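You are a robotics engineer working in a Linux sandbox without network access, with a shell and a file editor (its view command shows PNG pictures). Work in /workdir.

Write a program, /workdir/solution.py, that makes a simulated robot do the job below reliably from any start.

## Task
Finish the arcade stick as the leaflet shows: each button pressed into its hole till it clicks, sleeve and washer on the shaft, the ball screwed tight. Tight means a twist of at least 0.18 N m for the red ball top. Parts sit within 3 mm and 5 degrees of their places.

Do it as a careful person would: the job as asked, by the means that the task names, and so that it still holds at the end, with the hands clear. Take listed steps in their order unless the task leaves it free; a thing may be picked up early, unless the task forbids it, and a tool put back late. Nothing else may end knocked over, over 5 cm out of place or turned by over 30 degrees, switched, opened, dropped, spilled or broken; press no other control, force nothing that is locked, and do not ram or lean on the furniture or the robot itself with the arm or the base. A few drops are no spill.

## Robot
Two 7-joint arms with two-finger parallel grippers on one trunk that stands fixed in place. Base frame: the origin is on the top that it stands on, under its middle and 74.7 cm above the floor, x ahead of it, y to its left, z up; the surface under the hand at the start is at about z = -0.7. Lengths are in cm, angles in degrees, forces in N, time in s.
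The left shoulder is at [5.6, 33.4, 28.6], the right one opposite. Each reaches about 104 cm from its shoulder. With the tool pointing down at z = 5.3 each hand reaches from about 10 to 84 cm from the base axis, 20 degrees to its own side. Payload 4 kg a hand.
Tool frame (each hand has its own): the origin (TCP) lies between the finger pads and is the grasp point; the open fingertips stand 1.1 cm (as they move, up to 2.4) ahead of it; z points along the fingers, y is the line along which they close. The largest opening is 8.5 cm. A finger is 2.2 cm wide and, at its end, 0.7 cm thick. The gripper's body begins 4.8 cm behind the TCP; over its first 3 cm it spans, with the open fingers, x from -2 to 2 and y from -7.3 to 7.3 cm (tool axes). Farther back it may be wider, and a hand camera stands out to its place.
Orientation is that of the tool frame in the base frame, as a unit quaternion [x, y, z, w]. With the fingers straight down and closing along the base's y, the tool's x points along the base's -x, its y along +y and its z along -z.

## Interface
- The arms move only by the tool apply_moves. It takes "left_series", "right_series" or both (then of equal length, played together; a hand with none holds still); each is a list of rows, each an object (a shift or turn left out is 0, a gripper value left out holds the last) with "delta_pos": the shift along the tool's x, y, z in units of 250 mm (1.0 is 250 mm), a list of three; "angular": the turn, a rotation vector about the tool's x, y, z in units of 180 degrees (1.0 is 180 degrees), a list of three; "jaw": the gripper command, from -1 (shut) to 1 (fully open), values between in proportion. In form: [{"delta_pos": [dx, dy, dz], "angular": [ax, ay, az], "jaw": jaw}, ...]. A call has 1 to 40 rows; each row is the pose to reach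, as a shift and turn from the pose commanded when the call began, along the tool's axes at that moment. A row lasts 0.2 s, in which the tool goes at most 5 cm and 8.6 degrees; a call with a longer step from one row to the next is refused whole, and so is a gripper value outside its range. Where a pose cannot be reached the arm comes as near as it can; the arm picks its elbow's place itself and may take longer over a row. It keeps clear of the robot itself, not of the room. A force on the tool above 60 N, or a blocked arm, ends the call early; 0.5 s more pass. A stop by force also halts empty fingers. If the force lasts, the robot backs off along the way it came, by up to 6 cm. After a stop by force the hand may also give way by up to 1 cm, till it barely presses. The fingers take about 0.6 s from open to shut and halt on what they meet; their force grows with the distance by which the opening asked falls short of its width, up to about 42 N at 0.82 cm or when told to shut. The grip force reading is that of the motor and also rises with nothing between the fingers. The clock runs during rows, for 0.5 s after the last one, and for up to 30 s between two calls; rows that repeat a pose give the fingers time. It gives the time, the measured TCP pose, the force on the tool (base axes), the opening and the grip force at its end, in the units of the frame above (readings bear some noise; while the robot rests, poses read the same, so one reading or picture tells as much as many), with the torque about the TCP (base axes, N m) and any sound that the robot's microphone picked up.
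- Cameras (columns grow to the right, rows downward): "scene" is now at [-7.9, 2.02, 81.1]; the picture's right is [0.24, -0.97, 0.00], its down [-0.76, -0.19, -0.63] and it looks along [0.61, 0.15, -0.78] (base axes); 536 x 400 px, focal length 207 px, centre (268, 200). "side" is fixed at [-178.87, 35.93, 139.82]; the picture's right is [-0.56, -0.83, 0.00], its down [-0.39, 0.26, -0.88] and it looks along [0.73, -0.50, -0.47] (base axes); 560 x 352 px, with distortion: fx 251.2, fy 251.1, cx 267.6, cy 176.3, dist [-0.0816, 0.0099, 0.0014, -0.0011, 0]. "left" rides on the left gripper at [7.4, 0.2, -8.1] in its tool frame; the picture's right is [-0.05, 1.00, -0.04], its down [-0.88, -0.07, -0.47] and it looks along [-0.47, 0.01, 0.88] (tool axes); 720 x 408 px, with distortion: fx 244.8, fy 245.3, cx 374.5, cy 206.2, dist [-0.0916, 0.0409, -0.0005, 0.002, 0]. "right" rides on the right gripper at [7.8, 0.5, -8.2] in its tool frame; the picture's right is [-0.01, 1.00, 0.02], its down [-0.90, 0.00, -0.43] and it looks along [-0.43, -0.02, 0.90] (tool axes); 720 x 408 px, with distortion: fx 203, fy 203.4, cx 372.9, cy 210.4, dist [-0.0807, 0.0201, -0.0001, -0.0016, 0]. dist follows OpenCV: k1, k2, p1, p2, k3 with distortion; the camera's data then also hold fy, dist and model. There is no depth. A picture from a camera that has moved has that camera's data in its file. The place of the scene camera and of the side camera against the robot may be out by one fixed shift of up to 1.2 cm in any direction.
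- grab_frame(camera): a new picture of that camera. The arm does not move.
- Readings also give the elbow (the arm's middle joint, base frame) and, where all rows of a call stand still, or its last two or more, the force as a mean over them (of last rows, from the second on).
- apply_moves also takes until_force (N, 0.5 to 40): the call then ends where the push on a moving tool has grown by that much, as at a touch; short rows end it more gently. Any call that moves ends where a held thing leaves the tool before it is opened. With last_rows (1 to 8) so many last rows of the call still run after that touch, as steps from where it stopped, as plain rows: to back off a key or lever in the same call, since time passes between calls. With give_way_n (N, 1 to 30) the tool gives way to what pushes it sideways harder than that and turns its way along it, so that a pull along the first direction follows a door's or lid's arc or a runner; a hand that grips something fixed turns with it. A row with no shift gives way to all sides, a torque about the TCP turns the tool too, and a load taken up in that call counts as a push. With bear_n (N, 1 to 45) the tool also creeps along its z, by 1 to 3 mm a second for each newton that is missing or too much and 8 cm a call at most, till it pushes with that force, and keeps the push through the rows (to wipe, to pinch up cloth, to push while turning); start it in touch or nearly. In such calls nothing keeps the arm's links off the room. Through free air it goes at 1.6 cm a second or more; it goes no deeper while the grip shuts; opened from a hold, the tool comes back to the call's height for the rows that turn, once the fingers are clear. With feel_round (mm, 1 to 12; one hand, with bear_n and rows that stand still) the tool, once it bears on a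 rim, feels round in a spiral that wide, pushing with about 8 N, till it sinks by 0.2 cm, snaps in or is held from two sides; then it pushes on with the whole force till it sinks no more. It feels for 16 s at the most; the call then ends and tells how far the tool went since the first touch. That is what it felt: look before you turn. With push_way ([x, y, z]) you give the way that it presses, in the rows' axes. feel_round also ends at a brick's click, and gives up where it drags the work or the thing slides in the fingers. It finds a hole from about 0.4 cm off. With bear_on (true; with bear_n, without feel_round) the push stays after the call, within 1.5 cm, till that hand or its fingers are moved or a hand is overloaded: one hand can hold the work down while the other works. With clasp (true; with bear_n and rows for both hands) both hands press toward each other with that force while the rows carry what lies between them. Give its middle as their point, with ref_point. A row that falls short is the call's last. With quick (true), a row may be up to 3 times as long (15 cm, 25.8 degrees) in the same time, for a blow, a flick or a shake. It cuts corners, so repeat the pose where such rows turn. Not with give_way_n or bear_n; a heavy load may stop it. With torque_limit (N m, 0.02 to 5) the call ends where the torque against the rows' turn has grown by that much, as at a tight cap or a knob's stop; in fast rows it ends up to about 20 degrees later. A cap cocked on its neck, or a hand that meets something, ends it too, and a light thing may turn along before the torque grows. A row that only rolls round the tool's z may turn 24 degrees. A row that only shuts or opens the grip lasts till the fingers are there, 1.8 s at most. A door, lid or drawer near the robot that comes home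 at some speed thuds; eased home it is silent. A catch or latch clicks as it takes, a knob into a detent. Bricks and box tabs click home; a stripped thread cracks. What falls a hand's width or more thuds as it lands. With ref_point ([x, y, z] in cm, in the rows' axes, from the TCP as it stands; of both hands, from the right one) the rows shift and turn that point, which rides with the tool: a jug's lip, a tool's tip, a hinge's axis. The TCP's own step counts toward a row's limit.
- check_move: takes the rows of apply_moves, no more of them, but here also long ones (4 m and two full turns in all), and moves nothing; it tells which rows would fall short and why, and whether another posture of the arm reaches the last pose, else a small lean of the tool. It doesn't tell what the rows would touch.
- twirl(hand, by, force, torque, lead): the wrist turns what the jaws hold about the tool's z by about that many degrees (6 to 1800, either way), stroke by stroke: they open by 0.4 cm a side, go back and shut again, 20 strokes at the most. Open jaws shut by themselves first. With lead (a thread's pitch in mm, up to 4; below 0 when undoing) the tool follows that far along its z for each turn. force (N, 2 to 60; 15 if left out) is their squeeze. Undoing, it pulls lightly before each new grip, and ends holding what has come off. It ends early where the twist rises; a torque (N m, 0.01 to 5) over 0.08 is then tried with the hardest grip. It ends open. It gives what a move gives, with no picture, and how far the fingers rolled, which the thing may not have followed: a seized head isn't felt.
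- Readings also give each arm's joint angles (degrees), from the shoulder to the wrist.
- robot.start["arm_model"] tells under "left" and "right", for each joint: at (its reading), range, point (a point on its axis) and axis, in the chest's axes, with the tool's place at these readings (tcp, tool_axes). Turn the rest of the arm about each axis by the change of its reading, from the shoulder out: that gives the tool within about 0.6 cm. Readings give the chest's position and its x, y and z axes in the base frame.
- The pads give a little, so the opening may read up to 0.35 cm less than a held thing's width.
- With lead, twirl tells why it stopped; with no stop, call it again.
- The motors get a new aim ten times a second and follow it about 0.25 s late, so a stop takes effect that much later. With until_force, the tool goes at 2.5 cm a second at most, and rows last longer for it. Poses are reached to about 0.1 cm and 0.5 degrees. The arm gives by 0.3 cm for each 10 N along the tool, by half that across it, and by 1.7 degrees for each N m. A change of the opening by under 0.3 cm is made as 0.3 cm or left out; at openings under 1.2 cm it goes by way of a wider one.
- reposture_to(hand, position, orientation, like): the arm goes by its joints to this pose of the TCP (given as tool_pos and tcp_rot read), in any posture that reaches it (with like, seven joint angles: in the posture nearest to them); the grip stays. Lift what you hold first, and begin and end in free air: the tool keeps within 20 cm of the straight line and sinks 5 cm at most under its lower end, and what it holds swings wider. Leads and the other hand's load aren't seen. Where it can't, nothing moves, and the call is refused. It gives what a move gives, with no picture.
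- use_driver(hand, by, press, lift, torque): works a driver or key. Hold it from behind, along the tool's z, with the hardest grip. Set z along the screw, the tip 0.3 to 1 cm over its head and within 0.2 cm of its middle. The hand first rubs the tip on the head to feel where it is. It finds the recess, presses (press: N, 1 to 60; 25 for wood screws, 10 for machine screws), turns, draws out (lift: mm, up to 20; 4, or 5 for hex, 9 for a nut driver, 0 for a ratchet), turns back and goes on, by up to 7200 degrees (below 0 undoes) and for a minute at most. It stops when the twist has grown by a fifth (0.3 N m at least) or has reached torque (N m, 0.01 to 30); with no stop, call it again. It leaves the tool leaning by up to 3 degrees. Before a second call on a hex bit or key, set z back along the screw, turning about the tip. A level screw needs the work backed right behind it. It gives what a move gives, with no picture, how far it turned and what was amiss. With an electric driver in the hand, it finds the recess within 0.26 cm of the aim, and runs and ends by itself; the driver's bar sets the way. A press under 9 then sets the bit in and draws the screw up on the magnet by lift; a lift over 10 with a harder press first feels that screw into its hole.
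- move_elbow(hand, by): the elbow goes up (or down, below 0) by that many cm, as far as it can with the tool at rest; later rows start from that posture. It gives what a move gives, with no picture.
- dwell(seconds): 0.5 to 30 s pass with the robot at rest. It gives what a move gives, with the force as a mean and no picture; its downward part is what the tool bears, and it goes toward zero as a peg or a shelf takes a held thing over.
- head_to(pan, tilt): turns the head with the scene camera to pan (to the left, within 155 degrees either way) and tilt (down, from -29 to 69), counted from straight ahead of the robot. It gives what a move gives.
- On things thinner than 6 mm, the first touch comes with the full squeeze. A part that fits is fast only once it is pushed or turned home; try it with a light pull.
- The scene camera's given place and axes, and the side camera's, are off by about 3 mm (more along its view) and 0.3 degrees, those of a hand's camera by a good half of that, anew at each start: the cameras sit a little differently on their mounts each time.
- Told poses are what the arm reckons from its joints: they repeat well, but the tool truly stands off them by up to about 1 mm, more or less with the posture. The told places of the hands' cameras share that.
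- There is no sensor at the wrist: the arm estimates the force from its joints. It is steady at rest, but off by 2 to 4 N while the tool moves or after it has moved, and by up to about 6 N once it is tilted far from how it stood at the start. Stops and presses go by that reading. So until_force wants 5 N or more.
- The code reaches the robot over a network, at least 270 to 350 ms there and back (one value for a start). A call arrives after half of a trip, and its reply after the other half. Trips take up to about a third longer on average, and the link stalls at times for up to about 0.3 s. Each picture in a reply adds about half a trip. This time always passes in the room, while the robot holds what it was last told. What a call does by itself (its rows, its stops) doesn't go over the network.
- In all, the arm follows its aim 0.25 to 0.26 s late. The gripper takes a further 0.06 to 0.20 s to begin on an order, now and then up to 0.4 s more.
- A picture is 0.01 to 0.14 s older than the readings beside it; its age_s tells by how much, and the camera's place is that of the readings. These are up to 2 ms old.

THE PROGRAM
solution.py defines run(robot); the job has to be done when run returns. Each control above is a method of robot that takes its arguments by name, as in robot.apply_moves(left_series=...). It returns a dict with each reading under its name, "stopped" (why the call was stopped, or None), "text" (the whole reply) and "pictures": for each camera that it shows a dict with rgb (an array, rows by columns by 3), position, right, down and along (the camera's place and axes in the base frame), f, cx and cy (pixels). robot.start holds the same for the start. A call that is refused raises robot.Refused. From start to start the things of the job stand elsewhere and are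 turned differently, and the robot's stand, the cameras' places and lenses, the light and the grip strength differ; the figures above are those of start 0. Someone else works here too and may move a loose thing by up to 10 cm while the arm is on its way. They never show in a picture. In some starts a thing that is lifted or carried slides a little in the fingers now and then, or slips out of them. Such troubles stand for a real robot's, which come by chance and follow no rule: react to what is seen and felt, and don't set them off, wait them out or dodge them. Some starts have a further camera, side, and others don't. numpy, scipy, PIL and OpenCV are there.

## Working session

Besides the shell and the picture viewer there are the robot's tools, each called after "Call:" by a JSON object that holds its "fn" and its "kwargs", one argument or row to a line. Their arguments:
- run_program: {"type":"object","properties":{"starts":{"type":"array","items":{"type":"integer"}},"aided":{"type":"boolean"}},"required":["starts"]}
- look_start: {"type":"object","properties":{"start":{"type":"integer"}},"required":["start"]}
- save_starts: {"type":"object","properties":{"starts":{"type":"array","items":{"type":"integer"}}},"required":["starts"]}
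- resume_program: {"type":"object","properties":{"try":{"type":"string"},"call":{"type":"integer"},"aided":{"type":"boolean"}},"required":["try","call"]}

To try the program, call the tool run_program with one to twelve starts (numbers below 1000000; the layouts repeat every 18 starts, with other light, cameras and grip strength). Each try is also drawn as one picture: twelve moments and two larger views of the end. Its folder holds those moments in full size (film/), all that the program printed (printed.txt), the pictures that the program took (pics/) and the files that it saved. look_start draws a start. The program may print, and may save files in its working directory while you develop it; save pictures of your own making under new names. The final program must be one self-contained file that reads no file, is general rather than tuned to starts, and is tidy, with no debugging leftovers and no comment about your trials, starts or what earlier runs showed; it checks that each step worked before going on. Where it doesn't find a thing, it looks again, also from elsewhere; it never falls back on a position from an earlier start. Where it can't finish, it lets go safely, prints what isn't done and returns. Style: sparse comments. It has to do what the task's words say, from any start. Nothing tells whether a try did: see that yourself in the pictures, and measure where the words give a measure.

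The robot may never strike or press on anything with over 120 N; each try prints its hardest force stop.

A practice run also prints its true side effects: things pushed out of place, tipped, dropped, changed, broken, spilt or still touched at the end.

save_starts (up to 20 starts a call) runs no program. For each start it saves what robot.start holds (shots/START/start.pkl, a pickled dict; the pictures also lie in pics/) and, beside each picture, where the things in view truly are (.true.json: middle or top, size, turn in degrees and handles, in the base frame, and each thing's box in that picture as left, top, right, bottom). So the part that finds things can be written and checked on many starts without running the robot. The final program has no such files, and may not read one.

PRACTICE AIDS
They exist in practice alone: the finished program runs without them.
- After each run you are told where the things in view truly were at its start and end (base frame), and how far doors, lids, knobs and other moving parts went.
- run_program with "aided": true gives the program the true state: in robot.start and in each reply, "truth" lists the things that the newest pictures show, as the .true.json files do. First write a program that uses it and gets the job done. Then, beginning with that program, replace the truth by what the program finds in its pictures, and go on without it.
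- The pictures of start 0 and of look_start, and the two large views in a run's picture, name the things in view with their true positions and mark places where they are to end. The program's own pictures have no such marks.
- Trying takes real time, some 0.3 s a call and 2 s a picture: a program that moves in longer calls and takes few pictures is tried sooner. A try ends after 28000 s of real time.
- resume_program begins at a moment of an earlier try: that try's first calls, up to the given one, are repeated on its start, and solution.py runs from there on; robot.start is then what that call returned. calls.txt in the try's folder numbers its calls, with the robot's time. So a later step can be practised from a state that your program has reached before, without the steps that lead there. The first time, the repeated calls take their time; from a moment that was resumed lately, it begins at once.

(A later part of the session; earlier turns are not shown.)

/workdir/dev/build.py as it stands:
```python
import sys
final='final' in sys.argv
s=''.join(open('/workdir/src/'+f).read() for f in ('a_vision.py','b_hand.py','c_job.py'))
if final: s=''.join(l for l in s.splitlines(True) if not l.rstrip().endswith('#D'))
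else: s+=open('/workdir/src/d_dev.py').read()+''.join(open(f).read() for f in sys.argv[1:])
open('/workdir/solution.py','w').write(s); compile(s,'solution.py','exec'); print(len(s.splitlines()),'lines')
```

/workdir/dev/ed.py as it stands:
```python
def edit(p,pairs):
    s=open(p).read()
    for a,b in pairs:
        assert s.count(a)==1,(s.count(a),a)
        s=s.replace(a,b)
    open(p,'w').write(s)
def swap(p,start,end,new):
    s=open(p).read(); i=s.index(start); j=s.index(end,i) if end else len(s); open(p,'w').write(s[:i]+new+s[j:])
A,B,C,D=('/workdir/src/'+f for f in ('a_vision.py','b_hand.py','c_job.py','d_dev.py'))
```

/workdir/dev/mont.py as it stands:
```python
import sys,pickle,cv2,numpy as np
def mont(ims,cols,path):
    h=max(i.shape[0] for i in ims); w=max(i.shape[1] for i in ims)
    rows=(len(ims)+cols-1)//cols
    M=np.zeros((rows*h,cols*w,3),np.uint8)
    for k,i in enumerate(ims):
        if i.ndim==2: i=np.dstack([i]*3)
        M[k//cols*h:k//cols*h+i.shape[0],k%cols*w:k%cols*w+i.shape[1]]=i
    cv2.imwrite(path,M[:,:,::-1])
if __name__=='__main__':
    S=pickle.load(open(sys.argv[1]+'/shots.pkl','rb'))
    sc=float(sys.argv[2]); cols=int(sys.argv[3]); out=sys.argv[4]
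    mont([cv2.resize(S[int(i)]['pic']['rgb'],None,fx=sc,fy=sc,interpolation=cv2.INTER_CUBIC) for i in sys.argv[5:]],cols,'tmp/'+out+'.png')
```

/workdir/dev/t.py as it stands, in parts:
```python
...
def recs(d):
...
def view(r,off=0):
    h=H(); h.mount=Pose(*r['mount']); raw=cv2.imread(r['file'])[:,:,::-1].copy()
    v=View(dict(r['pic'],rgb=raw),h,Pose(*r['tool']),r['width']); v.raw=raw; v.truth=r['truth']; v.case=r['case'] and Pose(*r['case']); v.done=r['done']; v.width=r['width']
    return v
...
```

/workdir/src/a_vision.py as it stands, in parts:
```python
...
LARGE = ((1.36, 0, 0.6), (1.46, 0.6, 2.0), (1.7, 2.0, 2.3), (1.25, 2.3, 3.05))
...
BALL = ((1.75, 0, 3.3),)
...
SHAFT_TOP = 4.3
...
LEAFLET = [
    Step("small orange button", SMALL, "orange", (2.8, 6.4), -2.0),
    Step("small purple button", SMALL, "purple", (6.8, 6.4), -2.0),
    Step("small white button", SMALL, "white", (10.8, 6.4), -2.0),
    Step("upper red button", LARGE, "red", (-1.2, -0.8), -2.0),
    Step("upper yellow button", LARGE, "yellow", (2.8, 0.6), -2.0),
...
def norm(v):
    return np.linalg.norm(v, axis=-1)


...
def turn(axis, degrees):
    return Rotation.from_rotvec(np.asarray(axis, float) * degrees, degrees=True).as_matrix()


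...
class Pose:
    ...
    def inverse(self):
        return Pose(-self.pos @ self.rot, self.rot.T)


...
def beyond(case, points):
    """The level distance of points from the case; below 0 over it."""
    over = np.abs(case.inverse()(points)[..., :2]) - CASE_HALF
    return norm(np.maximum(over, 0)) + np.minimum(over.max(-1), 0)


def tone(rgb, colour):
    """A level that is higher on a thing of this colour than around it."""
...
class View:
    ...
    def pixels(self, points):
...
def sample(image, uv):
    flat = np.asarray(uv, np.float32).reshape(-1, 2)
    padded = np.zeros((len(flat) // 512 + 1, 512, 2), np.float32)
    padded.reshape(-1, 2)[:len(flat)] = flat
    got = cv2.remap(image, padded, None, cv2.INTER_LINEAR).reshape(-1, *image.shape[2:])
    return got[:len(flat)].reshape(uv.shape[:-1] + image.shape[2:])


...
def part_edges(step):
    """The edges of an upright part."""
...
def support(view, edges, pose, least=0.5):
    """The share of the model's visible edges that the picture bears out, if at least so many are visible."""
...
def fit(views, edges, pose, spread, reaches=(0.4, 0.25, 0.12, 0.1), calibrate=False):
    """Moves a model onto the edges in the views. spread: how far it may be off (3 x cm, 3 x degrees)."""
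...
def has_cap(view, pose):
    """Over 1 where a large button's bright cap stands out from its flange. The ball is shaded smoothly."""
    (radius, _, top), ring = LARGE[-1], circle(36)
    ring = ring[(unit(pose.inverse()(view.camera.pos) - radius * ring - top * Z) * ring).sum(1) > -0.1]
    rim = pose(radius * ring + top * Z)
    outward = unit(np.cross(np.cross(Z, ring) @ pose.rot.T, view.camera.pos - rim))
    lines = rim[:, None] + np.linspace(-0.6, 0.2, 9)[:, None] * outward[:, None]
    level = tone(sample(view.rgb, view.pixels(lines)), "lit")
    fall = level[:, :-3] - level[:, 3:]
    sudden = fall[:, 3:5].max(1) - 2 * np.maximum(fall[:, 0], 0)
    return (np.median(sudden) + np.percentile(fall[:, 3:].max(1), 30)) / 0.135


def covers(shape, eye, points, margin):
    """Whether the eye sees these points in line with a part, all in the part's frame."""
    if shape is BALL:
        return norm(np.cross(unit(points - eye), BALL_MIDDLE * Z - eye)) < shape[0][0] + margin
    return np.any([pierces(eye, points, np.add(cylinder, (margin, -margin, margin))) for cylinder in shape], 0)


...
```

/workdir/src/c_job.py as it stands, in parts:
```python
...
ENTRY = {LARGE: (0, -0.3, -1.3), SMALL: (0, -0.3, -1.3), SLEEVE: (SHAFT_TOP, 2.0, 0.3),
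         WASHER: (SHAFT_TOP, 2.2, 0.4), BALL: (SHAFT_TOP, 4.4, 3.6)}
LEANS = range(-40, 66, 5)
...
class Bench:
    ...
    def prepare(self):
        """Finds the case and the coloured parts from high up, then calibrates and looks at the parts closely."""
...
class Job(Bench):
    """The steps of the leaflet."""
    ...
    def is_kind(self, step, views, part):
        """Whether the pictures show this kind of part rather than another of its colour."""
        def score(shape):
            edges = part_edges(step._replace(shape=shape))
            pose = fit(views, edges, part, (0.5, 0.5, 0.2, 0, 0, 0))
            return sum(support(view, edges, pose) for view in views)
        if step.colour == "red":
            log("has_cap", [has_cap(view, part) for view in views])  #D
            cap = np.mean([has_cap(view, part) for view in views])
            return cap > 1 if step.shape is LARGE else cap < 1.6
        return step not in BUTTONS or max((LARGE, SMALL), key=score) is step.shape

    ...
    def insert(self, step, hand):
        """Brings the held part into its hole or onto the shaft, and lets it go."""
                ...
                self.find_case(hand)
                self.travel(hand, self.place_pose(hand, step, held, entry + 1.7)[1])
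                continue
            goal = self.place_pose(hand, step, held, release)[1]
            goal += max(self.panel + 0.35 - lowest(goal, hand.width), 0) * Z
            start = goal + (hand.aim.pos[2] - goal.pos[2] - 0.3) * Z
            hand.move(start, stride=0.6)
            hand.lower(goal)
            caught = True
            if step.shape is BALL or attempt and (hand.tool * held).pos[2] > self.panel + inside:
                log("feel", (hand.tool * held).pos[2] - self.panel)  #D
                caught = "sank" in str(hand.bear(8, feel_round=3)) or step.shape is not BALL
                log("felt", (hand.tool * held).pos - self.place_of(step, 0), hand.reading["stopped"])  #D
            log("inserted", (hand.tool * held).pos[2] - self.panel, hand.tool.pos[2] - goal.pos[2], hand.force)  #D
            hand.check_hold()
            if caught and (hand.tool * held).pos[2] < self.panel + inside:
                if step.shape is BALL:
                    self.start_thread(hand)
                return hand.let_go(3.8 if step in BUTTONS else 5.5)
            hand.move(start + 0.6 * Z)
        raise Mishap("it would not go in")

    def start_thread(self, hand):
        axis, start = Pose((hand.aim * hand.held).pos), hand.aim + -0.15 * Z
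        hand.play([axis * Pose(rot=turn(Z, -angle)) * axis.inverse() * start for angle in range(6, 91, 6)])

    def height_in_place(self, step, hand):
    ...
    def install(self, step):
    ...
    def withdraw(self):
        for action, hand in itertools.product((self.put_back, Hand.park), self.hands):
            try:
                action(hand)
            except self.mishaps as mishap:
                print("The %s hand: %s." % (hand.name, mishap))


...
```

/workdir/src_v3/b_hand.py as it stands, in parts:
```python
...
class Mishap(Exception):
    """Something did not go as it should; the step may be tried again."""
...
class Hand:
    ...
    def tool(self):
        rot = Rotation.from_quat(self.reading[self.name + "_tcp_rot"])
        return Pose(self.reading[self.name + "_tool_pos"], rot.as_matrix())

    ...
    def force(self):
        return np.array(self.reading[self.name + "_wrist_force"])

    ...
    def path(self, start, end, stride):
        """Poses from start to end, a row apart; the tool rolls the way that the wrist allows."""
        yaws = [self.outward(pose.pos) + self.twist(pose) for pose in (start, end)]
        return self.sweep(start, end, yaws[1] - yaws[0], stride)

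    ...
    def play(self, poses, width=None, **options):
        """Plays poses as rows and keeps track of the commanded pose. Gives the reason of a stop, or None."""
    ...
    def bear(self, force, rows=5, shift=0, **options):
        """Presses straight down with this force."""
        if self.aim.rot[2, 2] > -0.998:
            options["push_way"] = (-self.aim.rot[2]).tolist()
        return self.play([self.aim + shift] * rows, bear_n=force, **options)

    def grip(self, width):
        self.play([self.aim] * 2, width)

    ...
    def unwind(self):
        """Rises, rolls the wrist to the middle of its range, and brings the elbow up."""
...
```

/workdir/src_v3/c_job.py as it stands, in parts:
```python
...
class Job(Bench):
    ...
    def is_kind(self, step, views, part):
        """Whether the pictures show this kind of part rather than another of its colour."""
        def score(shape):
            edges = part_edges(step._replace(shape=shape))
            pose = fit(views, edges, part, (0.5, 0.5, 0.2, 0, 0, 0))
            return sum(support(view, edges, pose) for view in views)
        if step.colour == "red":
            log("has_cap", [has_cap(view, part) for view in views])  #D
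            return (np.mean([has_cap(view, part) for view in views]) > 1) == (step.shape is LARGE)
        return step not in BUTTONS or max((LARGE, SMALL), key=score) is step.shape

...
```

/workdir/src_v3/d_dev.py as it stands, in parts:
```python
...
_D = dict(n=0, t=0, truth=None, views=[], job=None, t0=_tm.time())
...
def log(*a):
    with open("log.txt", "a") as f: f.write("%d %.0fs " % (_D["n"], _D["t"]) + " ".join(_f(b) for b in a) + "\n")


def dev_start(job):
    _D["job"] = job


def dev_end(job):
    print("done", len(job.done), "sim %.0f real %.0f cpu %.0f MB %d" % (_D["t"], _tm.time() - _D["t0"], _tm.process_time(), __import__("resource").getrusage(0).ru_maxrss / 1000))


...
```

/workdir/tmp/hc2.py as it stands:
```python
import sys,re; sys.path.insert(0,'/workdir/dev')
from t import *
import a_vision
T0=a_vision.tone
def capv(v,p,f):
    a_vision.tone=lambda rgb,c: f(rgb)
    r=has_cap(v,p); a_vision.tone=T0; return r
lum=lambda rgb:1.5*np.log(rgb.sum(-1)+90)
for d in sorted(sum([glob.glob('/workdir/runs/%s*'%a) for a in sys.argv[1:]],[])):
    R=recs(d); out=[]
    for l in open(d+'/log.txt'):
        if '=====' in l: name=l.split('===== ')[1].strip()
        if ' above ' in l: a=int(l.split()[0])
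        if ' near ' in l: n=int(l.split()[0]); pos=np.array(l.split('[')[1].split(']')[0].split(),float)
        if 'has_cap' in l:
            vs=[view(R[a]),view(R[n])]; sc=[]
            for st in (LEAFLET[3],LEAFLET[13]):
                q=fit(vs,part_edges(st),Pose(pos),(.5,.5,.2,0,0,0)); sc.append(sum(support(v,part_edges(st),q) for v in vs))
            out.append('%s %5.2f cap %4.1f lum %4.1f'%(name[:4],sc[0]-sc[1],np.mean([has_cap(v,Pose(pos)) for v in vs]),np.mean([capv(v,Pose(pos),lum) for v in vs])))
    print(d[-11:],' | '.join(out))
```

```bash
cd /workdir && cat > tmp/hc3.py <<'E'
import sys,re; sys.path.insert(0,'/workdir/dev')
from t import *
import a_vision
T0=a_vision.tone
T1=lambda rgb,c: 1.5*np.log(rgb.sum(-1)+90) if c=='lit' else T0(rgb,c)
res={}
for d in sorted(sum([glob.glob('/workdir/runs/%s*'%a) for a in sys.argv[1:]],[])):
    R=recs(d)
    for l in open(d+'/log.txt'):
        if '=====' in l: name=l.split('===== ')[1].strip(); st=[s for s in LEAFLET if s.name==name][0]
        if ' above ' in l: a=int(l.split()[0])
        if ' near ' in l and 'button' in name:
            n=int(l.split()[0]); pos=np.array(l.split('[')[1].split(']')[0].split(),float); o=[]
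            for T in (T0,T1):
                a_vision.tone=T; vs=[view(R[a]),view(R[n])]; E=part_edges(st)
                q=fit(vs,E,Pose(pos+(.1,-.1,.1)),(.5,.5,.5,0,0,0)); c=min((np.array(t['centre']) for t in vs[1].truth),key=lambda c:norm(c-pos-1.65*Z))
                o+=[min(support(v,E,q) for v in vs),norm((c-q.pos)[:2]),abs(c[2]-1.65-q.pos[2])]
            res.setdefault(st.colour,[]).append(o)
for k,a in res.items(): a=np.array(a); print(k,len(a),a.mean(0),a.min(0)[[0,3]],a.max(0)[[1,2,4,5]])
E
python3 tmp/hc3.py 017 021
```

```text
orange 20 [0.67 0.89 0.16 0.67 0.88 0.16] [0.   0.01] [8.01 1.14 8.01 1.14]
purple 17 [0.78 0.07 0.07 0.77 0.07 0.07] [0.7  0.68] [0.17 0.29 0.17 0.29]
white 35 [0.76 0.21 0.14 0.76 0.21 0.14] [0.1  0.11] [4.42 1.63 4.42 1.59]
red 36 [0.77 0.06 0.06 0.73 0.06 0.06] [0.7  0.65] [0.18 0.4  0.18 0.4 ]
yellow 34 [0.78 0.07 0.08 0.79 0.07 0.08] [0.61 0.65] [0.17 0.3  0.17 0.31]
green 35 [0.7  0.24 0.09 0.67 0.24 0.09] [0.01 0.01] [5.51 0.24 5.52 0.24]
blue 17 [0.74 0.06 0.06 0.71 0.06 0.06] [0.67 0.62] [0.13 0.14 0.13 0.15]
```

```bash
cd /workdir && cat > tmp/e.py <<'E'
import sys; sys.path.insert(0,'/workdir/dev')
from ed import *
edit(A,[('''    level = tone(sample(view.rgb, view.pixels(lines)), "lit")
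''','''    level = np.log(sample(view.rgb, view.pixels(lines)).sum(-1) + 90)
'''),
("30)) / 0.135","30)) / 0.16")])
edit(C,[
('''            cap = np.mean([has_cap(view, part) for view in views])
            return cap > 1 if step.shape is LARGE else cap < 1.6
''','''            return (np.mean([has_cap(view, part) for view in views]) > 1) == (step.shape is LARGE)
'''),
('''            caught = True
            if step.shape is BALL or''','''            if step.shape is BALL or'''),
('''                caught = "sank" in str(hand.bear(8, feel_round=3)) or step.shape is not BALL
''','''                hand.bear(8, feel_round=3)
'''),
('''            if caught and (hand.tool * held).pos[2] < self.panel + inside:
                if step.shape is BALL:
                    self.start_thread(hand)
''','''            if (hand.tool * held).pos[2] < self.panel + inside and (step.shape is not BALL or self.catch_thread(hand)):
'''),
('''    def start_thread(self, hand):
        axis, start = Pose((hand.aim * hand.held).pos), hand.aim + -0.15 * Z
        hand.play([axis * Pose(rot=turn(Z, -angle)) * axis.inverse() * start for angle in range(6, 91, 6)])
''','''    def catch_thread(self, hand):
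        """Gives the ball a quarter turn, and tries by a light pull whether its thread has caught."""
        axis, start = Pose((hand.aim * hand.held).pos), hand.aim + -0.15 * Z
        hand.play([axis * Pose(rot=turn(Z, -angle)) * axis.inverse() * start for angle in range(6, 91, 6)])
        turned = hand.aim
        for rise in np.arange(0.3, 1.1, 0.15):
            hand.play([turned + rise * Z])
            log("pull", rise, hand.tool.pos[2] - turned.pos[2], hand.force)  #D
            if hand.force[2] < -6:
                hand.play([turned + 0.15 * Z])
                return True
        return False
'''),
("BALL: (SHAFT_TOP, 4.4, 3.6)","BALL: (SHAFT_TOP, 4.8, 3.6)"),
])
E
python3 tmp/e.py && python3 tmp/hc.py; grep -h -B1 -A2 "feel_round" runs/021_start{10,19,35,44}/moves.txt | cut -c1-100
```

```text
0 20 button as button 63 cap [-1.29  1.12  2.1   2.57  2.95  3.78  5.11] sup [0.72 0.82 0.9 ]
0 20 button as ball 63 cap [-1.11  0.28  1.    1.51  1.84  2.58  4.41] sup [0.44 0.7  0.94]
0 20 ball as button 67 cap [-0.89 -0.6  -0.2   0.08  0.34  0.74  1.06] sup [0.39 0.59 0.97]
0 20 ball as ball 67 cap [-0.92 -0.66 -0.27 -0.06  0.23  0.62  1.05] sup [0.87 0.93 0.98]
20 28 button as button 71 cap [-0.4   0.92  1.81  2.22  2.63  3.75  4.82] sup [0.71 0.79 0.94]
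20 28 button as ball 71 cap [-1.47  0.04  0.82  1.38  1.75  2.89  3.75] sup [0.43 0.64 0.94]
20 28 ball as button 51 cap [-0.47 -0.33 -0.08  0.18  0.54  0.85  1.29] sup [0.4  0.83 0.96]
20 28 ball as ball 51 cap [-0.65 -0.37 -0.12  0.04  0.37  0.76  0.82] sup [0.88 0.93 0.97]
28 38 button as button 68 cap [-2.95 -1.17  1.01  1.9   2.64  3.47  4.1 ] sup [0.64 0.79 0.85]
28 38 button as ball 68 cap [-1.69 -1.11  0.51  0.93  1.54  2.2   3.58] sup [0.4  0.5  0.73]
28 38 ball as button 22 cap [-0.25 -0.22 -0.14 -0.03  0.08  0.3   0.36] sup [0.35 0.36 0.43]
28 38 ball as ball 22 cap [-0.24 -0.2  -0.07 -0.    0.14  0.36  0.37] sup [0.79 0.88 0.95]
38 99 button as button 232 cap [-2.59 -1.57  0.19  0.73  1.26  2.15  2.96] sup [0.53 0.72 0.89]
38 99 button as ball 232 cap [-3.08 -2.25  0.1   0.72  1.05  1.56  2.19] sup [0.44 0.67 0.88]
38 99 ball as button 62 cap [-0.29 -0.23 -0.05  0.05  0.35  0.62  0.74] sup [0.36 0.61 0.94]
38 99 ball as ball 62 cap [-0.53 -0.24 -0.02  0.06  0.2   0.6   0.67] sup [0.79 0.89 0.97]
377 750.10 r apply 11 [61.57 -5.02 10.44] yaw 27 F [-2.40 0.70 2.70] w 3.48 [22 42 -6 87 8 32 -5] {'
378 757.90 r apply 5 [61.56 -5.04 10.42] yaw 27 F [-2.00 0.40 2.70] w 3.48 [22 42 -6 88 8 31 -5] {'b
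379 761.80 r apply 15 [61.69 -4.55 10.38] yaw -63 F [-2.70 -1.30 5.00] w 3.48 [49 57 31 59 -7 68 -91
380 763.30 r apply 2 [61.71 -4.54 10.28] yaw -63 F [-2.50 0.30 1.70] w 4.12 [49 57 31 59 -7 68 -91] 
--
374 704.00 r apply 11 [52.29 -14.45 11.29] yaw 22 F [-1.70 0.50 -3.10] w 3.48 [40 30 26 112 -35 25 3
375 710.40 r apply 5 [52.21 -14.49 11.24] yaw 22 F [-3.90 1.00 -1.80] w 3.48 [39 30 24 113 -36 22 34
376 714.20 r apply 15 [52.41 -14.08 11.27] yaw -68 F [-1.10 -1.90 2.10] w 3.48 [70 57 70 92 -39 62 -
377 716.10 r apply 2 [52.41 -14.08 11.27] yaw -68 F [0.20 -0.30 -1.60] w 4.12 [70 57 70 92 -39 62 -6
--
366 687.20 r apply 11 [52.74 -6.25 10.78] yaw 30 F [0.70 0.40 0.30] w 3.48 [24 42 -8 82 6 55 -4] {'u
367 696.50 r apply 5 [52.70 -6.34 10.73] yaw 30 F [1.10 0.40 -0.50] w 3.43 [25 42 -7 84 6 53 -5] {'b
368 700.30 r apply 15 [52.74 -6.20 10.69] yaw -60 F [-0.70 0.10 2.00] w 3.43 [39 42 16 83 -12 55 -80
369 701.70 r apply 2 [52.69 -6.22 10.51] yaw -60 F [0.50 0.30 0.40] w 4.00 [39 42 16 83 -12 55 -80] 
--
363 668.80 r apply 10 [64.11 -1.21 10.73] yaw 29 F [1.00 -1.70 1.70] w 3.39 [26 43 -3 87 4 22 -3] {'
364 676.20 r apply 5 [64.08 -1.25 10.69] yaw 29 F [0.90 -1.60 1.40] w 3.39 [26 43 -2 89 4 20 -3] {'b
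365 680.00 r apply 15 [64.19 -0.74 10.63] yaw -62 F [-0.90 -6.20 3.40] w 3.39 [53 67 43 42 -11 79 -9
366 681.80 r apply 2 [64.18 -0.75 10.62] yaw -62 F [0.70 -3.00 0.60] w 4.00 [53 67 42 42 -11 79 -92]
```

```bash
cd /workdir && sed -i 's/level = np.log(sample(view.rgb, view.pixels(lines)).sum(-1) + 90)/level = np.log(np.maximum(sample(view.rgb, view.pixels(lines)) @ (1, 1, -1), 0) + 60)/' src/a_vision.py && python3 tmp/hc.py && python3 tmp/hc2.py 017 021 | sed 's/ lum *[-0-9.]*//g'
```

```text
0 20 button as button 63 cap [0.42 0.61 1.13 1.81 2.34 2.92 3.34] sup [0.72 0.82 0.9 ]
0 20 button as ball 63 cap [0.15 0.44 0.73 1.22 1.54 2.25 3.21] sup [0.44 0.7  0.94]
0 20 ball as button 67 cap [-0.66 -0.46 -0.11  0.01  0.21  0.51  0.73] sup [0.39 0.59 0.97]
0 20 ball as ball 67 cap [-0.62 -0.5  -0.18  0.02  0.14  0.45  0.62] sup [0.87 0.93 0.98]
20 28 button as button 71 cap [0.36 0.86 1.27 1.56 2.05 2.71 3.26] sup [0.71 0.79 0.94]
20 28 button as ball 71 cap [0.06 0.33 0.83 1.08 1.43 2.14 2.81] sup [0.43 0.64 0.94]
20 28 ball as button 51 cap [-0.18 -0.09  0.04  0.16  0.41  0.6   0.87] sup [0.4  0.83 0.96]
20 28 ball as ball 51 cap [-0.13 -0.1   0.02  0.11  0.28  0.52  0.8 ] sup [0.88 0.93 0.97]
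28 38 button as button 68 cap [-0.61  0.66  1.26  1.66  2.04  2.59  2.79] sup [0.64 0.79 0.85]
28 38 button as ball 68 cap [-0.44  0.25  0.68  1.02  1.29  1.81  2.46] sup [0.4  0.5  0.73]
28 38 ball as button 22 cap [-0.01  0.05  0.11  0.15  0.21  0.32  0.33] sup [0.35 0.36 0.43]
28 38 ball as ball 22 cap [-0.1  -0.04  0.05  0.16  0.2   0.27  0.28] sup [0.79 0.88 0.95]
38 99 button as button 232 cap [-0.46  0.02  0.55  0.79  1.18  1.74  2.38] sup [0.53 0.72 0.89]
38 99 button as ball 232 cap [-1.32 -0.64  0.48  0.77  1.05  1.47  1.78] sup [0.44 0.67 0.88]
38 99 ball as button 62 cap [-0.1  -0.07  0.06  0.18  0.38  0.6   0.62] sup [0.36 0.61 0.94]
38 99 ball as ball 62 cap [-0.08 -0.06  0.08  0.14  0.27  0.53  0.6 ] sup [0.79 0.89 0.97]
017_start22 uppe  0.31 cap  2.2 | lowe  0.07 cap  1.3 | ball -0.51 cap  0.4
017_start23 uppe  0.27 cap  1.6 | lowe  0.23 cap  1.3 | ball -0.20 cap  0.3
017_start27 uppe  0.06 cap  1.6 | lowe -0.02 cap  1.7 | ball -0.26 cap -0.1
017_start28 uppe  0.23 cap  1.0 | lowe  0.25 cap  1.1 | ball -0.31 cap  0.2
017_start29 uppe  0.32 cap  1.3 | lowe  0.13 cap  0.8 | lowe  0.07 cap  0.6 | lowe  0.20 cap  0.8 | ball -0.17 cap -0.0
017_start30 uppe  0.27 cap  2.2 | lowe  0.21 cap  2.4 | ball -0.13 cap  0.3
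017_start31 uppe  0.13 cap  2.3 | lowe  0.33 cap  2.2 | ball -0.77 cap  0.2
017_start32 
017_start33 uppe  0.21 cap  2.2 | lowe  0.15 cap  1.1 | ball -0.14 cap -0.0
017_start34 uppe  0.36 cap  1.9 | lowe  0.32 cap  2.0 | ball -0.59 cap -0.1
021_start10 uppe  0.32 cap  2.0 | lowe  0.31 cap  2.0 | ball -0.08 cap  0.4
021_start19 uppe  0.23 cap  2.3 | lowe  0.30 cap  2.4 | ball -0.14 cap  0.4
021_start32 uppe  0.22 cap  1.7 | lowe  0.25 cap  2.0 | ball -0.20 cap  0.2
021_start35 uppe  0.21 cap  2.2 | lowe  0.15 cap  2.0 | ball -0.46 cap  0.2
021_start38 uppe  0.15 cap  1.9 | lowe  0.17 cap  1.9 | ball -0.31 cap  0.1
021_start39 uppe  0.07 cap  0.8 | lowe  0.25 cap  1.0 | ball -0.55 cap  0.1
021_start42 uppe  0.10 cap  1.6 | lowe  0.29 cap  1.7 | ball -0.13 cap  0.2
021_start44 uppe  0.29 cap  2.4 | lowe  0.18 cap  2.1 | ball -0.06 cap  0.4
```

```bash
cd /workdir && cat > tmp/e.py <<'E'
import sys; sys.path.insert(0,'/workdir/dev')
from ed import *
swap(A,"    level = np.log(np.maximum(sample(view.rgb, view.pixels(lines))","\n\ndef covers",'''    rgb = sample(view.rgb, view.pixels(lines))
    level = np.dstack([tone(rgb, "lit"), np.log(rgb.sum(-1) + 90)])
    fall = level[:, :-3] - level[:, 3:]
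    sudden = fall[:, 3:5].max(1) - 2 * np.maximum(fall[:, 0], 0)
    return max(np.median(sudden, 0) + np.percentile(fall[:, 3:].max(1), 30, 0)) / 0.16
''')
E
python3 tmp/e.py; python3 tmp/hc.py && python3 tmp/hc2.py 017 021 | sed 's/ lum *[-0-9.]*//g; s/[a-z]\{4\} *[-0-9.]* cap//g' | tr '\n' ' '
```

```text
0 20 button as button 63 cap [0.69 1.59 2.42 2.8  3.34 4.32 5.11] sup [0.72 0.82 0.9 ]
0 20 button as ball 63 cap [0.27 0.68 1.36 1.71 2.31 3.34 4.86] sup [0.44 0.7  0.94]
0 20 ball as button 67 cap [-0.8  -0.53 -0.1   0.11  0.45  0.82  1.07] sup [0.39 0.59 0.97]
0 20 ball as ball 67 cap [-0.76 -0.62 -0.22  0.03  0.29  0.73  1.05] sup [0.87 0.93 0.98]
20 28 button as button 71 cap [1.41 1.72 2.18 2.5  3.1  4.03 4.97] sup [0.71 0.79 0.94]
20 28 button as ball 71 cap [0.04 0.59 1.28 1.61 2.1  3.32 4.17] sup [0.43 0.64 0.94]
20 28 ball as button 51 cap [-0.21 -0.05  0.11  0.31  0.67  0.88  1.29] sup [0.4  0.83 0.96]
20 28 ball as ball 51 cap [-0.17 -0.12 -0.01  0.19  0.42  0.77  1.12] sup [0.88 0.93 0.97]
28 38 button as button 68 cap [-0.63  1.02  2.12  2.5   3.01  3.83  4.24] sup [0.64 0.79 0.85]
28 38 button as ball 68 cap [-0.44  0.5   1.01  1.52  1.96  2.61  3.62] sup [0.4  0.5  0.73]
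28 38 ball as button 22 cap [0.1  0.12 0.19 0.23 0.32 0.45 0.47] sup [0.35 0.36 0.43]
28 38 ball as ball 22 cap [-0.09 -0.03  0.03  0.21  0.29  0.39  0.47] sup [0.79 0.88 0.95]
38 99 button as button 232 cap [-0.79  0.04  0.83  1.22  1.68  2.54  3.26] sup [0.53 0.72 0.89]
38 99 button as ball 232 cap [-1.75 -1.02  0.68  1.12  1.47  2.12  2.63] sup [0.44 0.67 0.88]
38 99 ball as button 62 cap [-0.17  0.01  0.14  0.3   0.64  1.01  1.06] sup [0.36 0.61 0.94]
38 99 ball as ball 62 cap [-0.13 -0.03  0.08  0.23  0.45  0.82  1.03] sup [0.79 0.89 0.97]
017_start22   3.4 |   2.1 |   0.7 017_start23   2.8 |   2.6 |   0.5 017_start27   2.6 |   2.5 |  -0.2 017_start28   2.0 |   1.8 |   0.2 017_start29   2.4 |   2.4 |   2.3 |   2.2 |   0.3 017_start30   3.2 |   3.6 |   0.5 017_start31   3.3 |   3.1 |   0.2 017_start32  017_start33   3.1 |   1.5 |   0.0 017_start34   2.9 |   3.0 |  -0.0 021_start10   3.1 |   3.0 |   0.8 021_start19   3.5 |   3.6 |   0.5 021_start32   2.3 |   2.7 |   0.4 021_start35   3.3 |   3.0 |   0.3 021_start38   2.9 |   2.8 |   0.3 021_start39   2.0 |   1.8 |   0.3 021_start42   2.4 |   2.6 |   0.3 021_start44   3.6 |   3.6 |   0.5 
```

```bash
cd /workdir && cat > tmp/x3.py <<'E'


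_S = dict(left=None)
_move = Hand.move


def _slipping(self, *goals, width=None, stride=4.0):
    if self.held and _S["left"] is not None:
        poses = [pose for leg in zip((self.aim,) + goals, goals) for pose in self.path(*leg, stride)]
        if _S["left"] < len(poses):
            self.play(poses[:_S["left"] + 1]); _S["left"] = None
            foot = (self.tool * self.held).pos; asked = self.asked
            log("SLIP at", foot - _D["job"].table * Z, "beyond", beyond(_D["job"].case, foot))
            self.grip(self.width + 0.5); self.play([self.aim] * 2); self.grip(asked)
            raise Mishap("injected slip")
        _S["left"] -= len(poses)
    _move(self, *goals, width=width, stride=stride)


Hand.move = _slipping


def run(robot):
    job = Job(robot); dev_start(job)
    rng = np.random.default_rng(int(abs(robot.start["right_tool_pos"][1]) * 1000) + SEED)
    job.prepare()
    Job.screw = lambda self, step, hand: hand.unwind()
    for i in ORDER:
        _S["left"] = int(rng.integers(3, 30)) if i in SLIPS else None
        try: job.install(LEAFLET[i])
        except job.mishaps as m:
            print("FAILED", m); log("FAILED", m); job.withdraw()
    job.withdraw()
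    dev_end(job)


def print(*a):
    if "injected" not in str(a): __import__("builtins").print(*a)
E
cat > tmp/p.py <<'E'
SEED=1; ORDER=(1,4,5,8,9,11,12,13); SLIPS=(1,5,11,12,13)
E
python3 dev/build.py tmp/x3.py tmp/p.py
```

```text
1657 lines
```

Call:
{"fn": "run_program", "kwargs": {
  "starts": [1,2,4,5,6,8,9,12],
  "aided": true
}}

```text
start 1: the program ran to its end; ended at 986 s after 467 calls; force stops 0; side effects: none; picture: runs/022_start1/film.png
truly, at the start (base frame, cm): arcade stick case middle [50.6, -8.2, 4.3], turned 133.0 degrees; shaft sleeve middle [70.6, -34.6, 2.1], turned -138.0 degrees; dust washer middle [76.2, -26.3, 1.4], turned -53.0 degrees; large red button middle [36.1, 14.6, 2.1], turned 167.0 degrees; large yellow button middle [27.5, 15.5, 2.1], turned -151.0 degrees; large green button middle [31.8, 11.5, 2.1], turned -113.0 degrees; large blue button middle [48.1, 23.2, 1.6], turned -124.0 degrees; large white button middle [30.7, 3.8, 2.1], turned 120.0 degrees; large red button middle [25.6, 8.6, 2.1], turned 61.0 degrees; large yellow button middle [48.5, 15.6, 1.6], turned -69.0 degrees; large green button middle [34.3, 19.2, 2.1], turned -142.0 degrees; small orange button middle [77.0, -14.6, 2.1], turned 139.0 degrees; small purple button middle [67.4, -26.6, 2.1], turned 130.0 degrees; small white button middle [72.0, -22.5, 2.1], turned -75.0 degrees; red ball top middle [79.1, -19.9, 2.1], turned -60.0 degrees; button tray middle [33.4, 14.4, 0.5], turned 136.0 degrees
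truly, at the end (base frame, cm): arcade stick case middle [50.6, -8.2, 4.3], turned 133.0 degrees; shaft sleeve middle [58.1, -13.7, 6.1], turned -53.0 degrees; dust washer middle [58.1, -13.7, 4.6], turned -22.0 degrees; large red button middle [51.4, -3.6, 4.1], turned -147.0 degrees; large yellow button middle [48.7, -0.7, 4.1], turned 171.0 degrees; large green button middle [45.5, -3.6, 4.1], turned -171.0 degrees; large blue button middle [48.1, 23.2, 1.6], turned -124.0 degrees; large white button middle [30.7, 3.8, 2.1], turned 120.0 degrees; large red button middle [25.6, 8.6, 2.1], turned 61.0 degrees; large yellow button middle [48.2, -6.5, 4.1], turned -73.0 degrees; large green button middle [34.3, 19.2, 2.1], turned -142.0 degrees; small orange button middle [77.0, -14.6, 2.1], turned 139.0 degrees; small purple button middle [41.2, -7.5, 4.1], turned 165.0 degrees; small white button middle [72.0, -22.5, 2.1], turned -75.0 degrees; red ball top middle [58.1, -13.7, 10.0], turned -108.0 degrees; arcade stick leaflet middle [30.6, -26.6, 13.2], turned 128.0 degrees
done 8 sim 986 real 1133 cpu 47 MB 226

start 2: the program ran to its end; ended at 1590 s after 726 calls; force stops 0; side effects: none; picture: runs/022_start2/film.png
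truly, at the start (base frame, cm): arcade stick case middle [56.9, -10.5, 4.0], turned 132.0 degrees; shaft sleeve middle [64.2, -41.0, 1.8], turned 44.0 degrees; dust washer middle [72.1, -37.1, 1.0], turned 88.0 degrees; large red button middle [31.6, 11.1, 1.7], turned 113.0 degrees; large yellow button middle [30.2, 2.6, 1.7], turned 93.0 degrees; large green button middle [26.1, 5.6, 1.7], turned -89.0 degrees; large blue button middle [42.4, 20.2, 1.7], turned -12.0 degrees; large white button middle [41.7, 7.9, 1.7], turned 61.0 degrees; large red button middle [35.5, 4.9, 1.7], turned 98.0 degrees; large yellow button middle [35.3, 16.4, 1.7], turned -136.0 degrees; large green button middle [45.3, 11.3, 1.7], turned -83.0 degrees; small orange button middle [74.7, -28.1, 1.7], turned -155.0 degrees; small purple button middle [67.4, -32.8, 1.7], turned -106.0 degrees; small white button middle [63.7, -34.2, 1.7], turned 40.0 degrees; red ball top middle [77.1, -33.6, 1.7], turned 139.0 degrees; button tray middle [35.8, 9.7, 0.1], turned 123.0 degrees
truly, at the end (base frame, cm): arcade stick case middle [56.9, -10.6, 4.0], turned 132.0 degrees; shaft sleeve middle [64.3, -16.3, 5.8], turned 110.0 degrees; dust washer middle [64.3, -16.3, 4.2], turned 119.0 degrees; large red button middle [31.6, 11.1, 1.7], turned 113.0 degrees; large yellow button middle [54.5, -8.9, 3.8], turned 73.0 degrees; large green button middle [51.9, -5.9, 3.8], turned -65.0 degrees; large blue button middle [42.4, 20.2, 1.7], turned -12.0 degrees; large white button middle [41.7, 7.9, 1.7], turned 61.0 degrees; large red button middle [57.8, -6.0, 3.8], turned 159.0 degrees; large yellow button middle [55.1, -3.0, 3.8], turned 155.0 degrees; large green button middle [45.3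, 11.3, 1.7], turned -83.0 degrees; small orange button middle [74.7, -28.1, 1.7], turned -155.0 degrees; small purple button middle [47.6, -9.7, 3.8], turned 40.0 degrees; small white button middle [63.6, -34.4, 1.7], turned 40.0 degrees; red ball top middle [64.3, -16.3, 9.7], turned 171.0 degrees; arcade stick leaflet middle [28.4, -28.5, 12.8], turned 129.0 degrees
The ball top: it would not stand up.
done 8 sim 1589 real 1685 cpu 63 MB 227

start 4: the program ran to its end; ended at 3900 s after 1526 calls; force stops 0; side effects: none; picture: runs/022_start4/film.png
truly, at the start (base frame, cm): arcade stick case middle [54.5, -7.9, 4.1], turned -123.0 degrees; shaft sleeve middle [70.7, -31.6, 1.9], turned 163.0 degrees; dust washer middle [74.1, -24.3, 1.1], turned -57.0 degrees; large red button middle [31.2, -4.4, 1.8], turned -77.0 degrees; large yellow button middle [27.6, 8.8, 1.8], turned 146.0 degrees; large green button middle [34.2, 13.2, 1.8], turned -101.0 degrees; large blue button middle [25.2, 3.1, 1.8], turned 166.0 degrees; large white button middle [37.9, 8.6, 1.8], turned 66.0 degrees; large red button middle [33.6, 2.1, 1.8], turned 156.0 degrees; large yellow button middle [48.6, 17.7, 1.3], turned 173.0 degrees; large green button middle [37.8, 18.0, 1.8], turned 119.0 degrees; small orange button middle [73.0, -14.4, 1.8], turned 33.0 degrees; small purple button middle [67.3, -17.9, 1.8], turned 80.0 degrees; small white button middle [65.4, -24.3, 1.8], turned -69.0 degrees; red ball top middle [76.2, -17.5, 1.8], turned 2.0 degrees; arcade stick leaflet middle [33.8, -30.9, 12.9], turned 147.0 degrees
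truly, at the end (base frame, cm): arcade stick case middle [54.5, -7.9, 4.1], turned -123.0 degrees; shaft sleeve middle [58.0, 0.8, 5.9], turned -53.0 degrees; dust washer middle [57.9, 0.8, 4.3], turned -157.0 degrees; large red button middle [31.2, -4.4, 1.8], turned -77.0 degrees; large yellow button middle [47.7, -11.6, 3.9], turned -162.0 degrees; large green button middle [51.3, -14.0, 3.9], turned -164.0 degrees; large blue button middle [25.2, 3.1, 1.8], turned 166.0 degrees; large white button middle [37.9, 8.6, 1.8], turned 66.0 degrees; large red button middle [49.9, -8.3, 3.9], turned 160.0 degrees; large yellow button middle [53.5, -10.6, 3.9], turned 81.0 degrees; large green button middle [37.8, 18.0, 1.8], turned 119.0 degrees; small orange button middle [73.0, -14.4, 1.8], turned 33.0 degrees; small purple button middle [58.4, -14.2, 4.9], turned -153.0 degrees; small white button middle [65.4, -24.3, 1.8], turned -69.0 degrees; red ball top middle [58.0, 0.8, 9.8], turned -114.0 degrees; arcade stick leaflet middle [33.8, -30.9, 12.9], turned 147.0 degrees
The small purple button: it is nowhere to be seen.
The small purple button: it is nowhere to be seen.
The small purple button: it is nowhere to be seen.
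The small purple button: it is nowhere to be seen.
FAILED the small purple button could not be fitted
The washer: it is nowhere to be seen.
The washer: it is nowhere to be seen.
The ball top: it would not go in.
The ball top: it would not stand up.
The ball top: it would not stand up.
done 7 sim 3900 real 3887 cpu 350 MB 226

start 5: the program ran to its end; ended at 964 s after 437 calls; force stops 0; side effects: none; picture: runs/022_start5/film.png
truly, at the start (base frame, cm): arcade stick case middle [54.5, -1.8, 4.1], turned -34.0 degrees; shaft sleeve middle [70.4, -32.9, 1.9], turned -98.0 degrees; dust washer middle [76.0, -24.9, 1.1], turned -38.0 degrees; large red button middle [24.9, 7.6, 1.9], turned -3.0 degrees; large yellow button middle [37.7, 12.0, 1.9], turned 128.0 degrees; large green button middle [27.1, 12.3, 1.9], turned -146.0 degrees; large blue button middle [42.5, 26.7, 1.4], turned 120.0 degrees; large white button middle [37.1, 21.1, 1.9], turned -16.0 degrees; large red button middle [28.7, 4.1, 1.9], turned 5.0 degrees; large yellow button middle [30.6, 19.1, 1.9], turned -65.0 degrees; large green button middle [34.1, 6.8, 1.9], turned 52.0 degrees; small orange button middle [68.4, -21.5, 1.9], turned -174.0 degrees; small purple button middle [63.4, -26.5, 1.9], turned -10.0 degrees; small white button middle [74.8, -12.4, 1.9], turned -24.0 degrees; red ball top middle [80.7, -20.5, 1.9], turned -139.0 degrees; arcade stick leaflet middle [34.1, -24.7, 13.0], turned 143.0 degrees
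truly, at the end (base frame, cm): arcade stick case middle [54.5, -1.8, 4.1], turned -34.0 degrees; shaft sleeve middle [45.9, 1.8, 5.9], turned -36.0 degrees; dust washer middle [45.9, 1.8, 4.3], turned 11.0 degrees; large red button middle [24.9, 7.6, 1.9], turned -3.0 degrees; large yellow button middle [57.2, -2.9, 3.9], turned 133.0 degrees; large green button middle [27.1, 12.3, 1.9], turned -146.0 degrees; large blue button middle [42.5, 26.7, 1.4], turned 120.0 degrees; large white button middle [37.1, 21.1, 1.9], turned -16.0 degrees; large red button middle [54.8, -6.4, 3.9], turned -3.0 degrees; large yellow button middle [58.1, -8.7, 3.9], turned 154.0 degrees; large green button middle [60.5, -5.1, 3.9], turned 64.0 degrees; small orange button middle [68.4, -21.5, 1.9], turned -174.0 degrees; small purple button middle [63.7, -0.3, 3.9], turned 90.0 degrees; small white button middle [74.8, -12.4, 1.9], turned -24.0 degrees; red ball top middle [45.9, 1.8, 9.8], turned -81.0 degrees; arcade stick leaflet middle [34.1, -24.7, 13.0], turned 143.0 degrees
done 8 sim 964 real 1072 cpu 45 MB 222

start 6: the program ran to its end; ended at 852 s after 429 calls; force stops 0; side effects: none; picture: runs/022_start6/film.png
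truly, at the start (base frame, cm): arcade stick case middle [55.5, -9.1, 4.2], turned -133.0 degrees; shaft sleeve middle [68.1, -37.1, 2.0], turned 132.0 degrees; dust washer middle [72.8, -34.8, 1.2], turned -72.0 degrees; large red button middle [41.1, 17.6, 2.0], turned -178.0 degrees; large yellow button middle [35.1, 16.1, 2.0], turned -137.0 degrees; large green button middle [50.3, 18.6, 2.0], turned 81.0 degrees; large blue button middle [44.0, 13.8, 2.0], turned 128.0 degrees; large white button middle [29.9, 9.5, 2.0], turned -72.0 degrees; large red button middle [27.6, 16.4, 2.0], turned -35.0 degrees; large yellow button middle [43.6, 22.4, 2.0], turned 113.0 degrees; large green button middle [35.3, 9.2, 2.0], turned 14.0 degrees; small orange button middle [63.5, -33.4, 2.0], turned 64.0 degrees; small purple button middle [69.1, -30.7, 2.0], turned -14.0 degrees; small white button middle [76.2, -23.5, 2.0], turned 141.0 degrees; red ball top middle [79.4, -32.3, 2.0], turned -8.0 degrees; button tray middle [38.1, 15.1, 0.3], turned 115.0 degrees
truly, at the end (base frame, cm): arcade stick case middle [55.5, -9.1, 4.2], turned -133.0 degrees; shaft sleeve middle [60.4, -1.2, 6.0], turned 63.0 degrees; dust washer middle [60.4, -1.2, 4.4], turned 25.0 degrees; large red button middle [50.9, -8.7, 4.0], turned 170.0 degrees; large yellow button middle [54.0, -11.6, 4.0], turned -144.0 degrees; large green button middle [54.0, 12.0, 1.4], turned -64.0 degrees; large blue button middle [44.0, 13.8, 2.0], turned 128.0 degrees; large white button middle [29.9, 9.5, 2.0], turned -72.0 degrees; large red button middle [27.6, 16.4, 2.0], turned -35.0 degrees; large yellow button middle [48.2, -11.6, 4.0], turned 178.0 degrees; large green button middle [51.3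, -14.5, 4.0], turned -54.0 degrees; small orange button middle [63.5, -33.4, 2.0], turned 64.0 degrees; small purple button middle [55.6, -18.4, 4.0], turned 7.0 degrees; small white button middle [76.2, -23.5, 2.0], turned 141.0 degrees; red ball top middle [60.4, -1.1, 9.9], turned -171.0 degrees; teal t-shirt middle [74.7, -61.7, 4.2], its own corners (two of the hem, then the upper outer ends) [[81.6, -55.3, 0.1], [75.1, -63.8, -0.1], [73.1, -46.6, 1.0], [83.8, -62.2, -0.1]], the middle of its top edge [64.1, -66.0, 0.3], 12% lying open
done 8 sim 852 real 1053 cpu 53 MB 222

start 8: the program ran to its end; ended at 943 s after 444 calls; force stops 0; side effects: none; picture: runs/022_start8/film.png
truly, at the start (base frame, cm): arcade stick case middle [56.1, 3.6, 3.5], turned 140.0 degrees; shaft sleeve middle [71.7, -26.6, 1.3], turned -98.0 degrees; dust washer middle [76.7, -23.4, 0.5], turned -39.0 degrees; large red button middle [36.2, 23.9, 1.3], turned -18.0 degrees; large yellow button middle [33.3, 6.2, 1.3], turned 78.0 degrees; large green button middle [38.6, 18.5, 1.3], turned -151.0 degrees; large blue button middle [30.2, 20.8, 1.3], turned -29.0 degrees; large white button middle [37.5, 12.5, 1.3], turned 126.0 degrees; large red button middle [21.8, 5.4, 1.3], turned 56.0 degrees; large yellow button middle [29.5, 2.9, 1.3], turned -147.0 degrees; large green button middle [27.6, 12.9, 1.3], turned 36.0 degrees; small orange button middle [72.4, -19.5, 1.3], turned 10.0 degrees; small purple button middle [66.6, -22.9, 1.3], turned 78.0 degrees; small white button middle [77.6, -10.8, 1.3], turned -104.0 degrees; red ball top middle [81.8, -20.5, 1.3], turned 164.0 degrees; button tray middle [31.3, 13.4, -0.4], turned 143.0 degrees
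truly, at the end (base frame, cm): arcade stick case middle [56.1, 3.6, 3.5], turned 140.0 degrees; shaft sleeve middle [64.3, -1.1, 5.3], turned -73.0 degrees; dust washer middle [64.3, -1.1, 3.7], turned -44.0 degrees; large red button middle [56.4, 8.2, 3.3], turned -52.0 degrees; large yellow button middle [53.6, 4.9, 3.3], turned 152.0 degrees; large green button middle [50.6, 7.5, 3.3], turned -132.0 degrees; large blue button middle [30.4, 21.6, 1.3], turned -30.0 degrees; large white button middle [37.5, 13.2, 1.3], turned 125.0 degrees; large red button middle [21.8, 6.3, 1.3], turned 55.0 degrees; large yellow button middle [53.3, 10.8, 3.3], turned -126.0 degrees; large green button middle [27.6, 13.7, 1.3], turned 35.0 degrees; small orange button middle [72.4, -19.5, 1.3], turned 10.0 degrees; small purple button middle [46.8, 3.1, 3.3], turned 111.0 degrees; small white button middle [77.6, -10.8, 1.3], turned -104.0 degrees; red ball top middle [53.6, 7.9, 5.3], turned -69.0 degrees
The ball top: the fingers met something beside it.
The ball top: the case is nowhere to be seen.
The ball top: the case is nowhere to be seen.
The ball top: the case is nowhere to be seen.
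FAILED the ball top could not be fitted
done 7 sim 943 real 1023 cpu 59 MB 208

start 9: the program ran to its end; ended at 1734 s after 761 calls; force stops 0; side effects: none; picture: runs/022_start9/film.png
truly, at the start (base frame, cm): arcade stick case middle [48.6, 9.4, 3.6], turned 141.0 degrees; shaft sleeve middle [59.5, -24.2, 1.4], turned -99.0 degrees; dust washer middle [67.2, -18.2, 0.6], turned 152.0 degrees; large red button middle [19.4, 22.4, 1.3], turned -10.0 degrees; large yellow button middle [12.6, 19.0, 1.3], turned -77.0 degrees; large green button middle [33.3, 24.4, 1.3], turned 24.0 degrees; large blue button middle [26.8, 33.5, 1.3], turned -145.0 degrees; large white button middle [24.6, 27.1, 1.3], turned 41.0 degrees; large red button middle [17.2, 13.8, 1.3], turned 139.0 degrees; large yellow button middle [27.8, 19.7, 1.3], turned 166.0 degrees; large green button middle [24.1, 17.0, 1.3], turned -79.0 degrees; small orange button middle [55.0, -15.7, 1.3], turned -28.0 degrees; small purple button middle [70.2, -10.5, 1.3], turned 27.0 degrees; small white button middle [62.4, -13.9, 1.3], turned 49.0 degrees; red ball top middle [73.8, -16.3, 1.3], turned 31.0 degrees; arcade stick leaflet middle [22.9, -19.3, 12.4], turned 134.0 degrees
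truly, at the end (base frame, cm): arcade stick case middle [48.6, 9.4, 3.6], turned 141.0 degrees; shaft sleeve middle [56.9, 5.0, 5.4], turned -63.0 degrees; dust washer middle [56.9, 5.0, 3.8], turned -62.0 degrees; large red button middle [19.4, 22.4, 1.3], turned -10.0 degrees; large yellow button middle [45.6, 16.5, 3.3], turned -71.0 degrees; large green button middle [33.3, 24.4, 1.3], turned 24.0 degrees; large blue button middle [26.8, 33.5, 1.3], turned -145.0 degrees; large white button middle [24.6, 27.1, 1.3], turned 41.0 degrees; large red button middle [48.8, 14.0, 3.3], turned 128.0 degrees; large yellow button middle [46.1, 10.6, 3.3], turned 155.0 degrees; large green button middle [42.9, 13.2, 3.3], turned -88.0 degrees; small orange button middle [55.0, -15.7, 1.3], turned -28.0 degrees; small purple button middle [39.3, 8.7, 3.5], turned 46.0 degrees; small white button middle [62.4, -13.9, 1.3], turned 49.0 degrees; red ball top middle [45.9, 13.5, 5.4], turned 94.0 degrees
The small purple button: it is not seen at its place.
The small purple button: it is not seen at its place.
The small purple button: it is not seen at its place.
The small purple button: it is not seen at its place.
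FAILED the small purple button could not be fitted
The ball top: it would not stand up.
The ball top: it would not stand up.
The ball top: it is nowhere to be seen.
The ball top: it is nowhere to be seen.
FAILED the ball top could not be fitted
done 6 sim 1734 real 1662 cpu 58 MB 225

start 12: the program ran to its end; ended at 1722 s after 814 calls; force stops 0; side effects: none; picture: runs/022_start12/film.png
truly, at the start (base frame, cm): arcade stick case middle [54.0, -2.1, 4.4], turned 52.0 degrees; shaft sleeve middle [68.1, -25.0, 2.2], turned -172.0 degrees; dust washer middle [73.5, -21.1, 1.5], turned 130.0 degrees; large red button middle [28.1, 18.0, 2.2], turned -122.0 degrees; large yellow button middle [27.6, 11.9, 2.2], turned -86.0 degrees; large green button middle [24.1, 7.3, 2.2], turned 104.0 degrees; large blue button middle [28.0, 3.9, 2.2], turned -43.0 degrees; large white button middle [35.4, 16.4, 2.2], turned -68.0 degrees; large red button middle [39.8, 20.5, 2.2], turned 126.0 degrees; large yellow button middle [34.1, 24.0, 2.2], turned -105.0 degrees; large green button middle [33.3, 8.6, 2.2], turned 97.0 degrees; small orange button middle [62.0, -18.7, 2.2], turned -159.0 degrees; small purple button middle [68.1, -16.7, 2.2], turned 150.0 degrees; small white button middle [72.3, -9.8, 2.2], turned 179.0 degrees; red ball top middle [79.2, -18.1, 2.2], turned 10.0 degrees; button tray middle [30.8, 14.4, 0.6], turned 145.0 degrees
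truly, at the end (base frame, cm): arcade stick case middle [54.0, -2.2, 4.4], turned 51.0 degrees; large red button middle [28.1, 18.0, 2.2], turned -122.0 degrees; large yellow button middle [61.2, 0.8, 4.2], turned -26.0 degrees; large green button middle [11.0, 13.0, 1.6], turned 83.0 degrees; large white button middle [35.4, 16.4, 2.2], turned -68.0 degrees; large red button middle [58.6, -2.3, 4.2], turned 179.0 degrees; large yellow button middle [55.3, 0.4, 4.2], turned -145.0 degrees; large green button middle [57.8, 3.5, 4.2], turned 35.0 degrees; small orange button middle [62.0, -18.8, 2.2], turned -159.0 degrees; small purple button middle [53.3, 7.1, 4.2], turned 36.0 degrees; small white button middle [72.2, -9.2, 2.2], turned 179.0 degrees; red ball top middle [58.3, 0.5, 6.2], turned -131.0 degrees
The upper green button: it is not seen at its place.
The upper green button: it is not seen at its place.
The upper green button: it would not go in.
The sleeve: the fingers met something beside it.
The sleeve: the fingers met something beside it.
The ball top: the fingers met something beside it.
The ball top: the case is nowhere to be seen.
The ball top: the case is nowhere to be seen.
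The ball top: the case is nowhere to be seen.
FAILED the ball top could not be fitted
done 7 sim 1722 real 1874 cpu 117 MB 221
```

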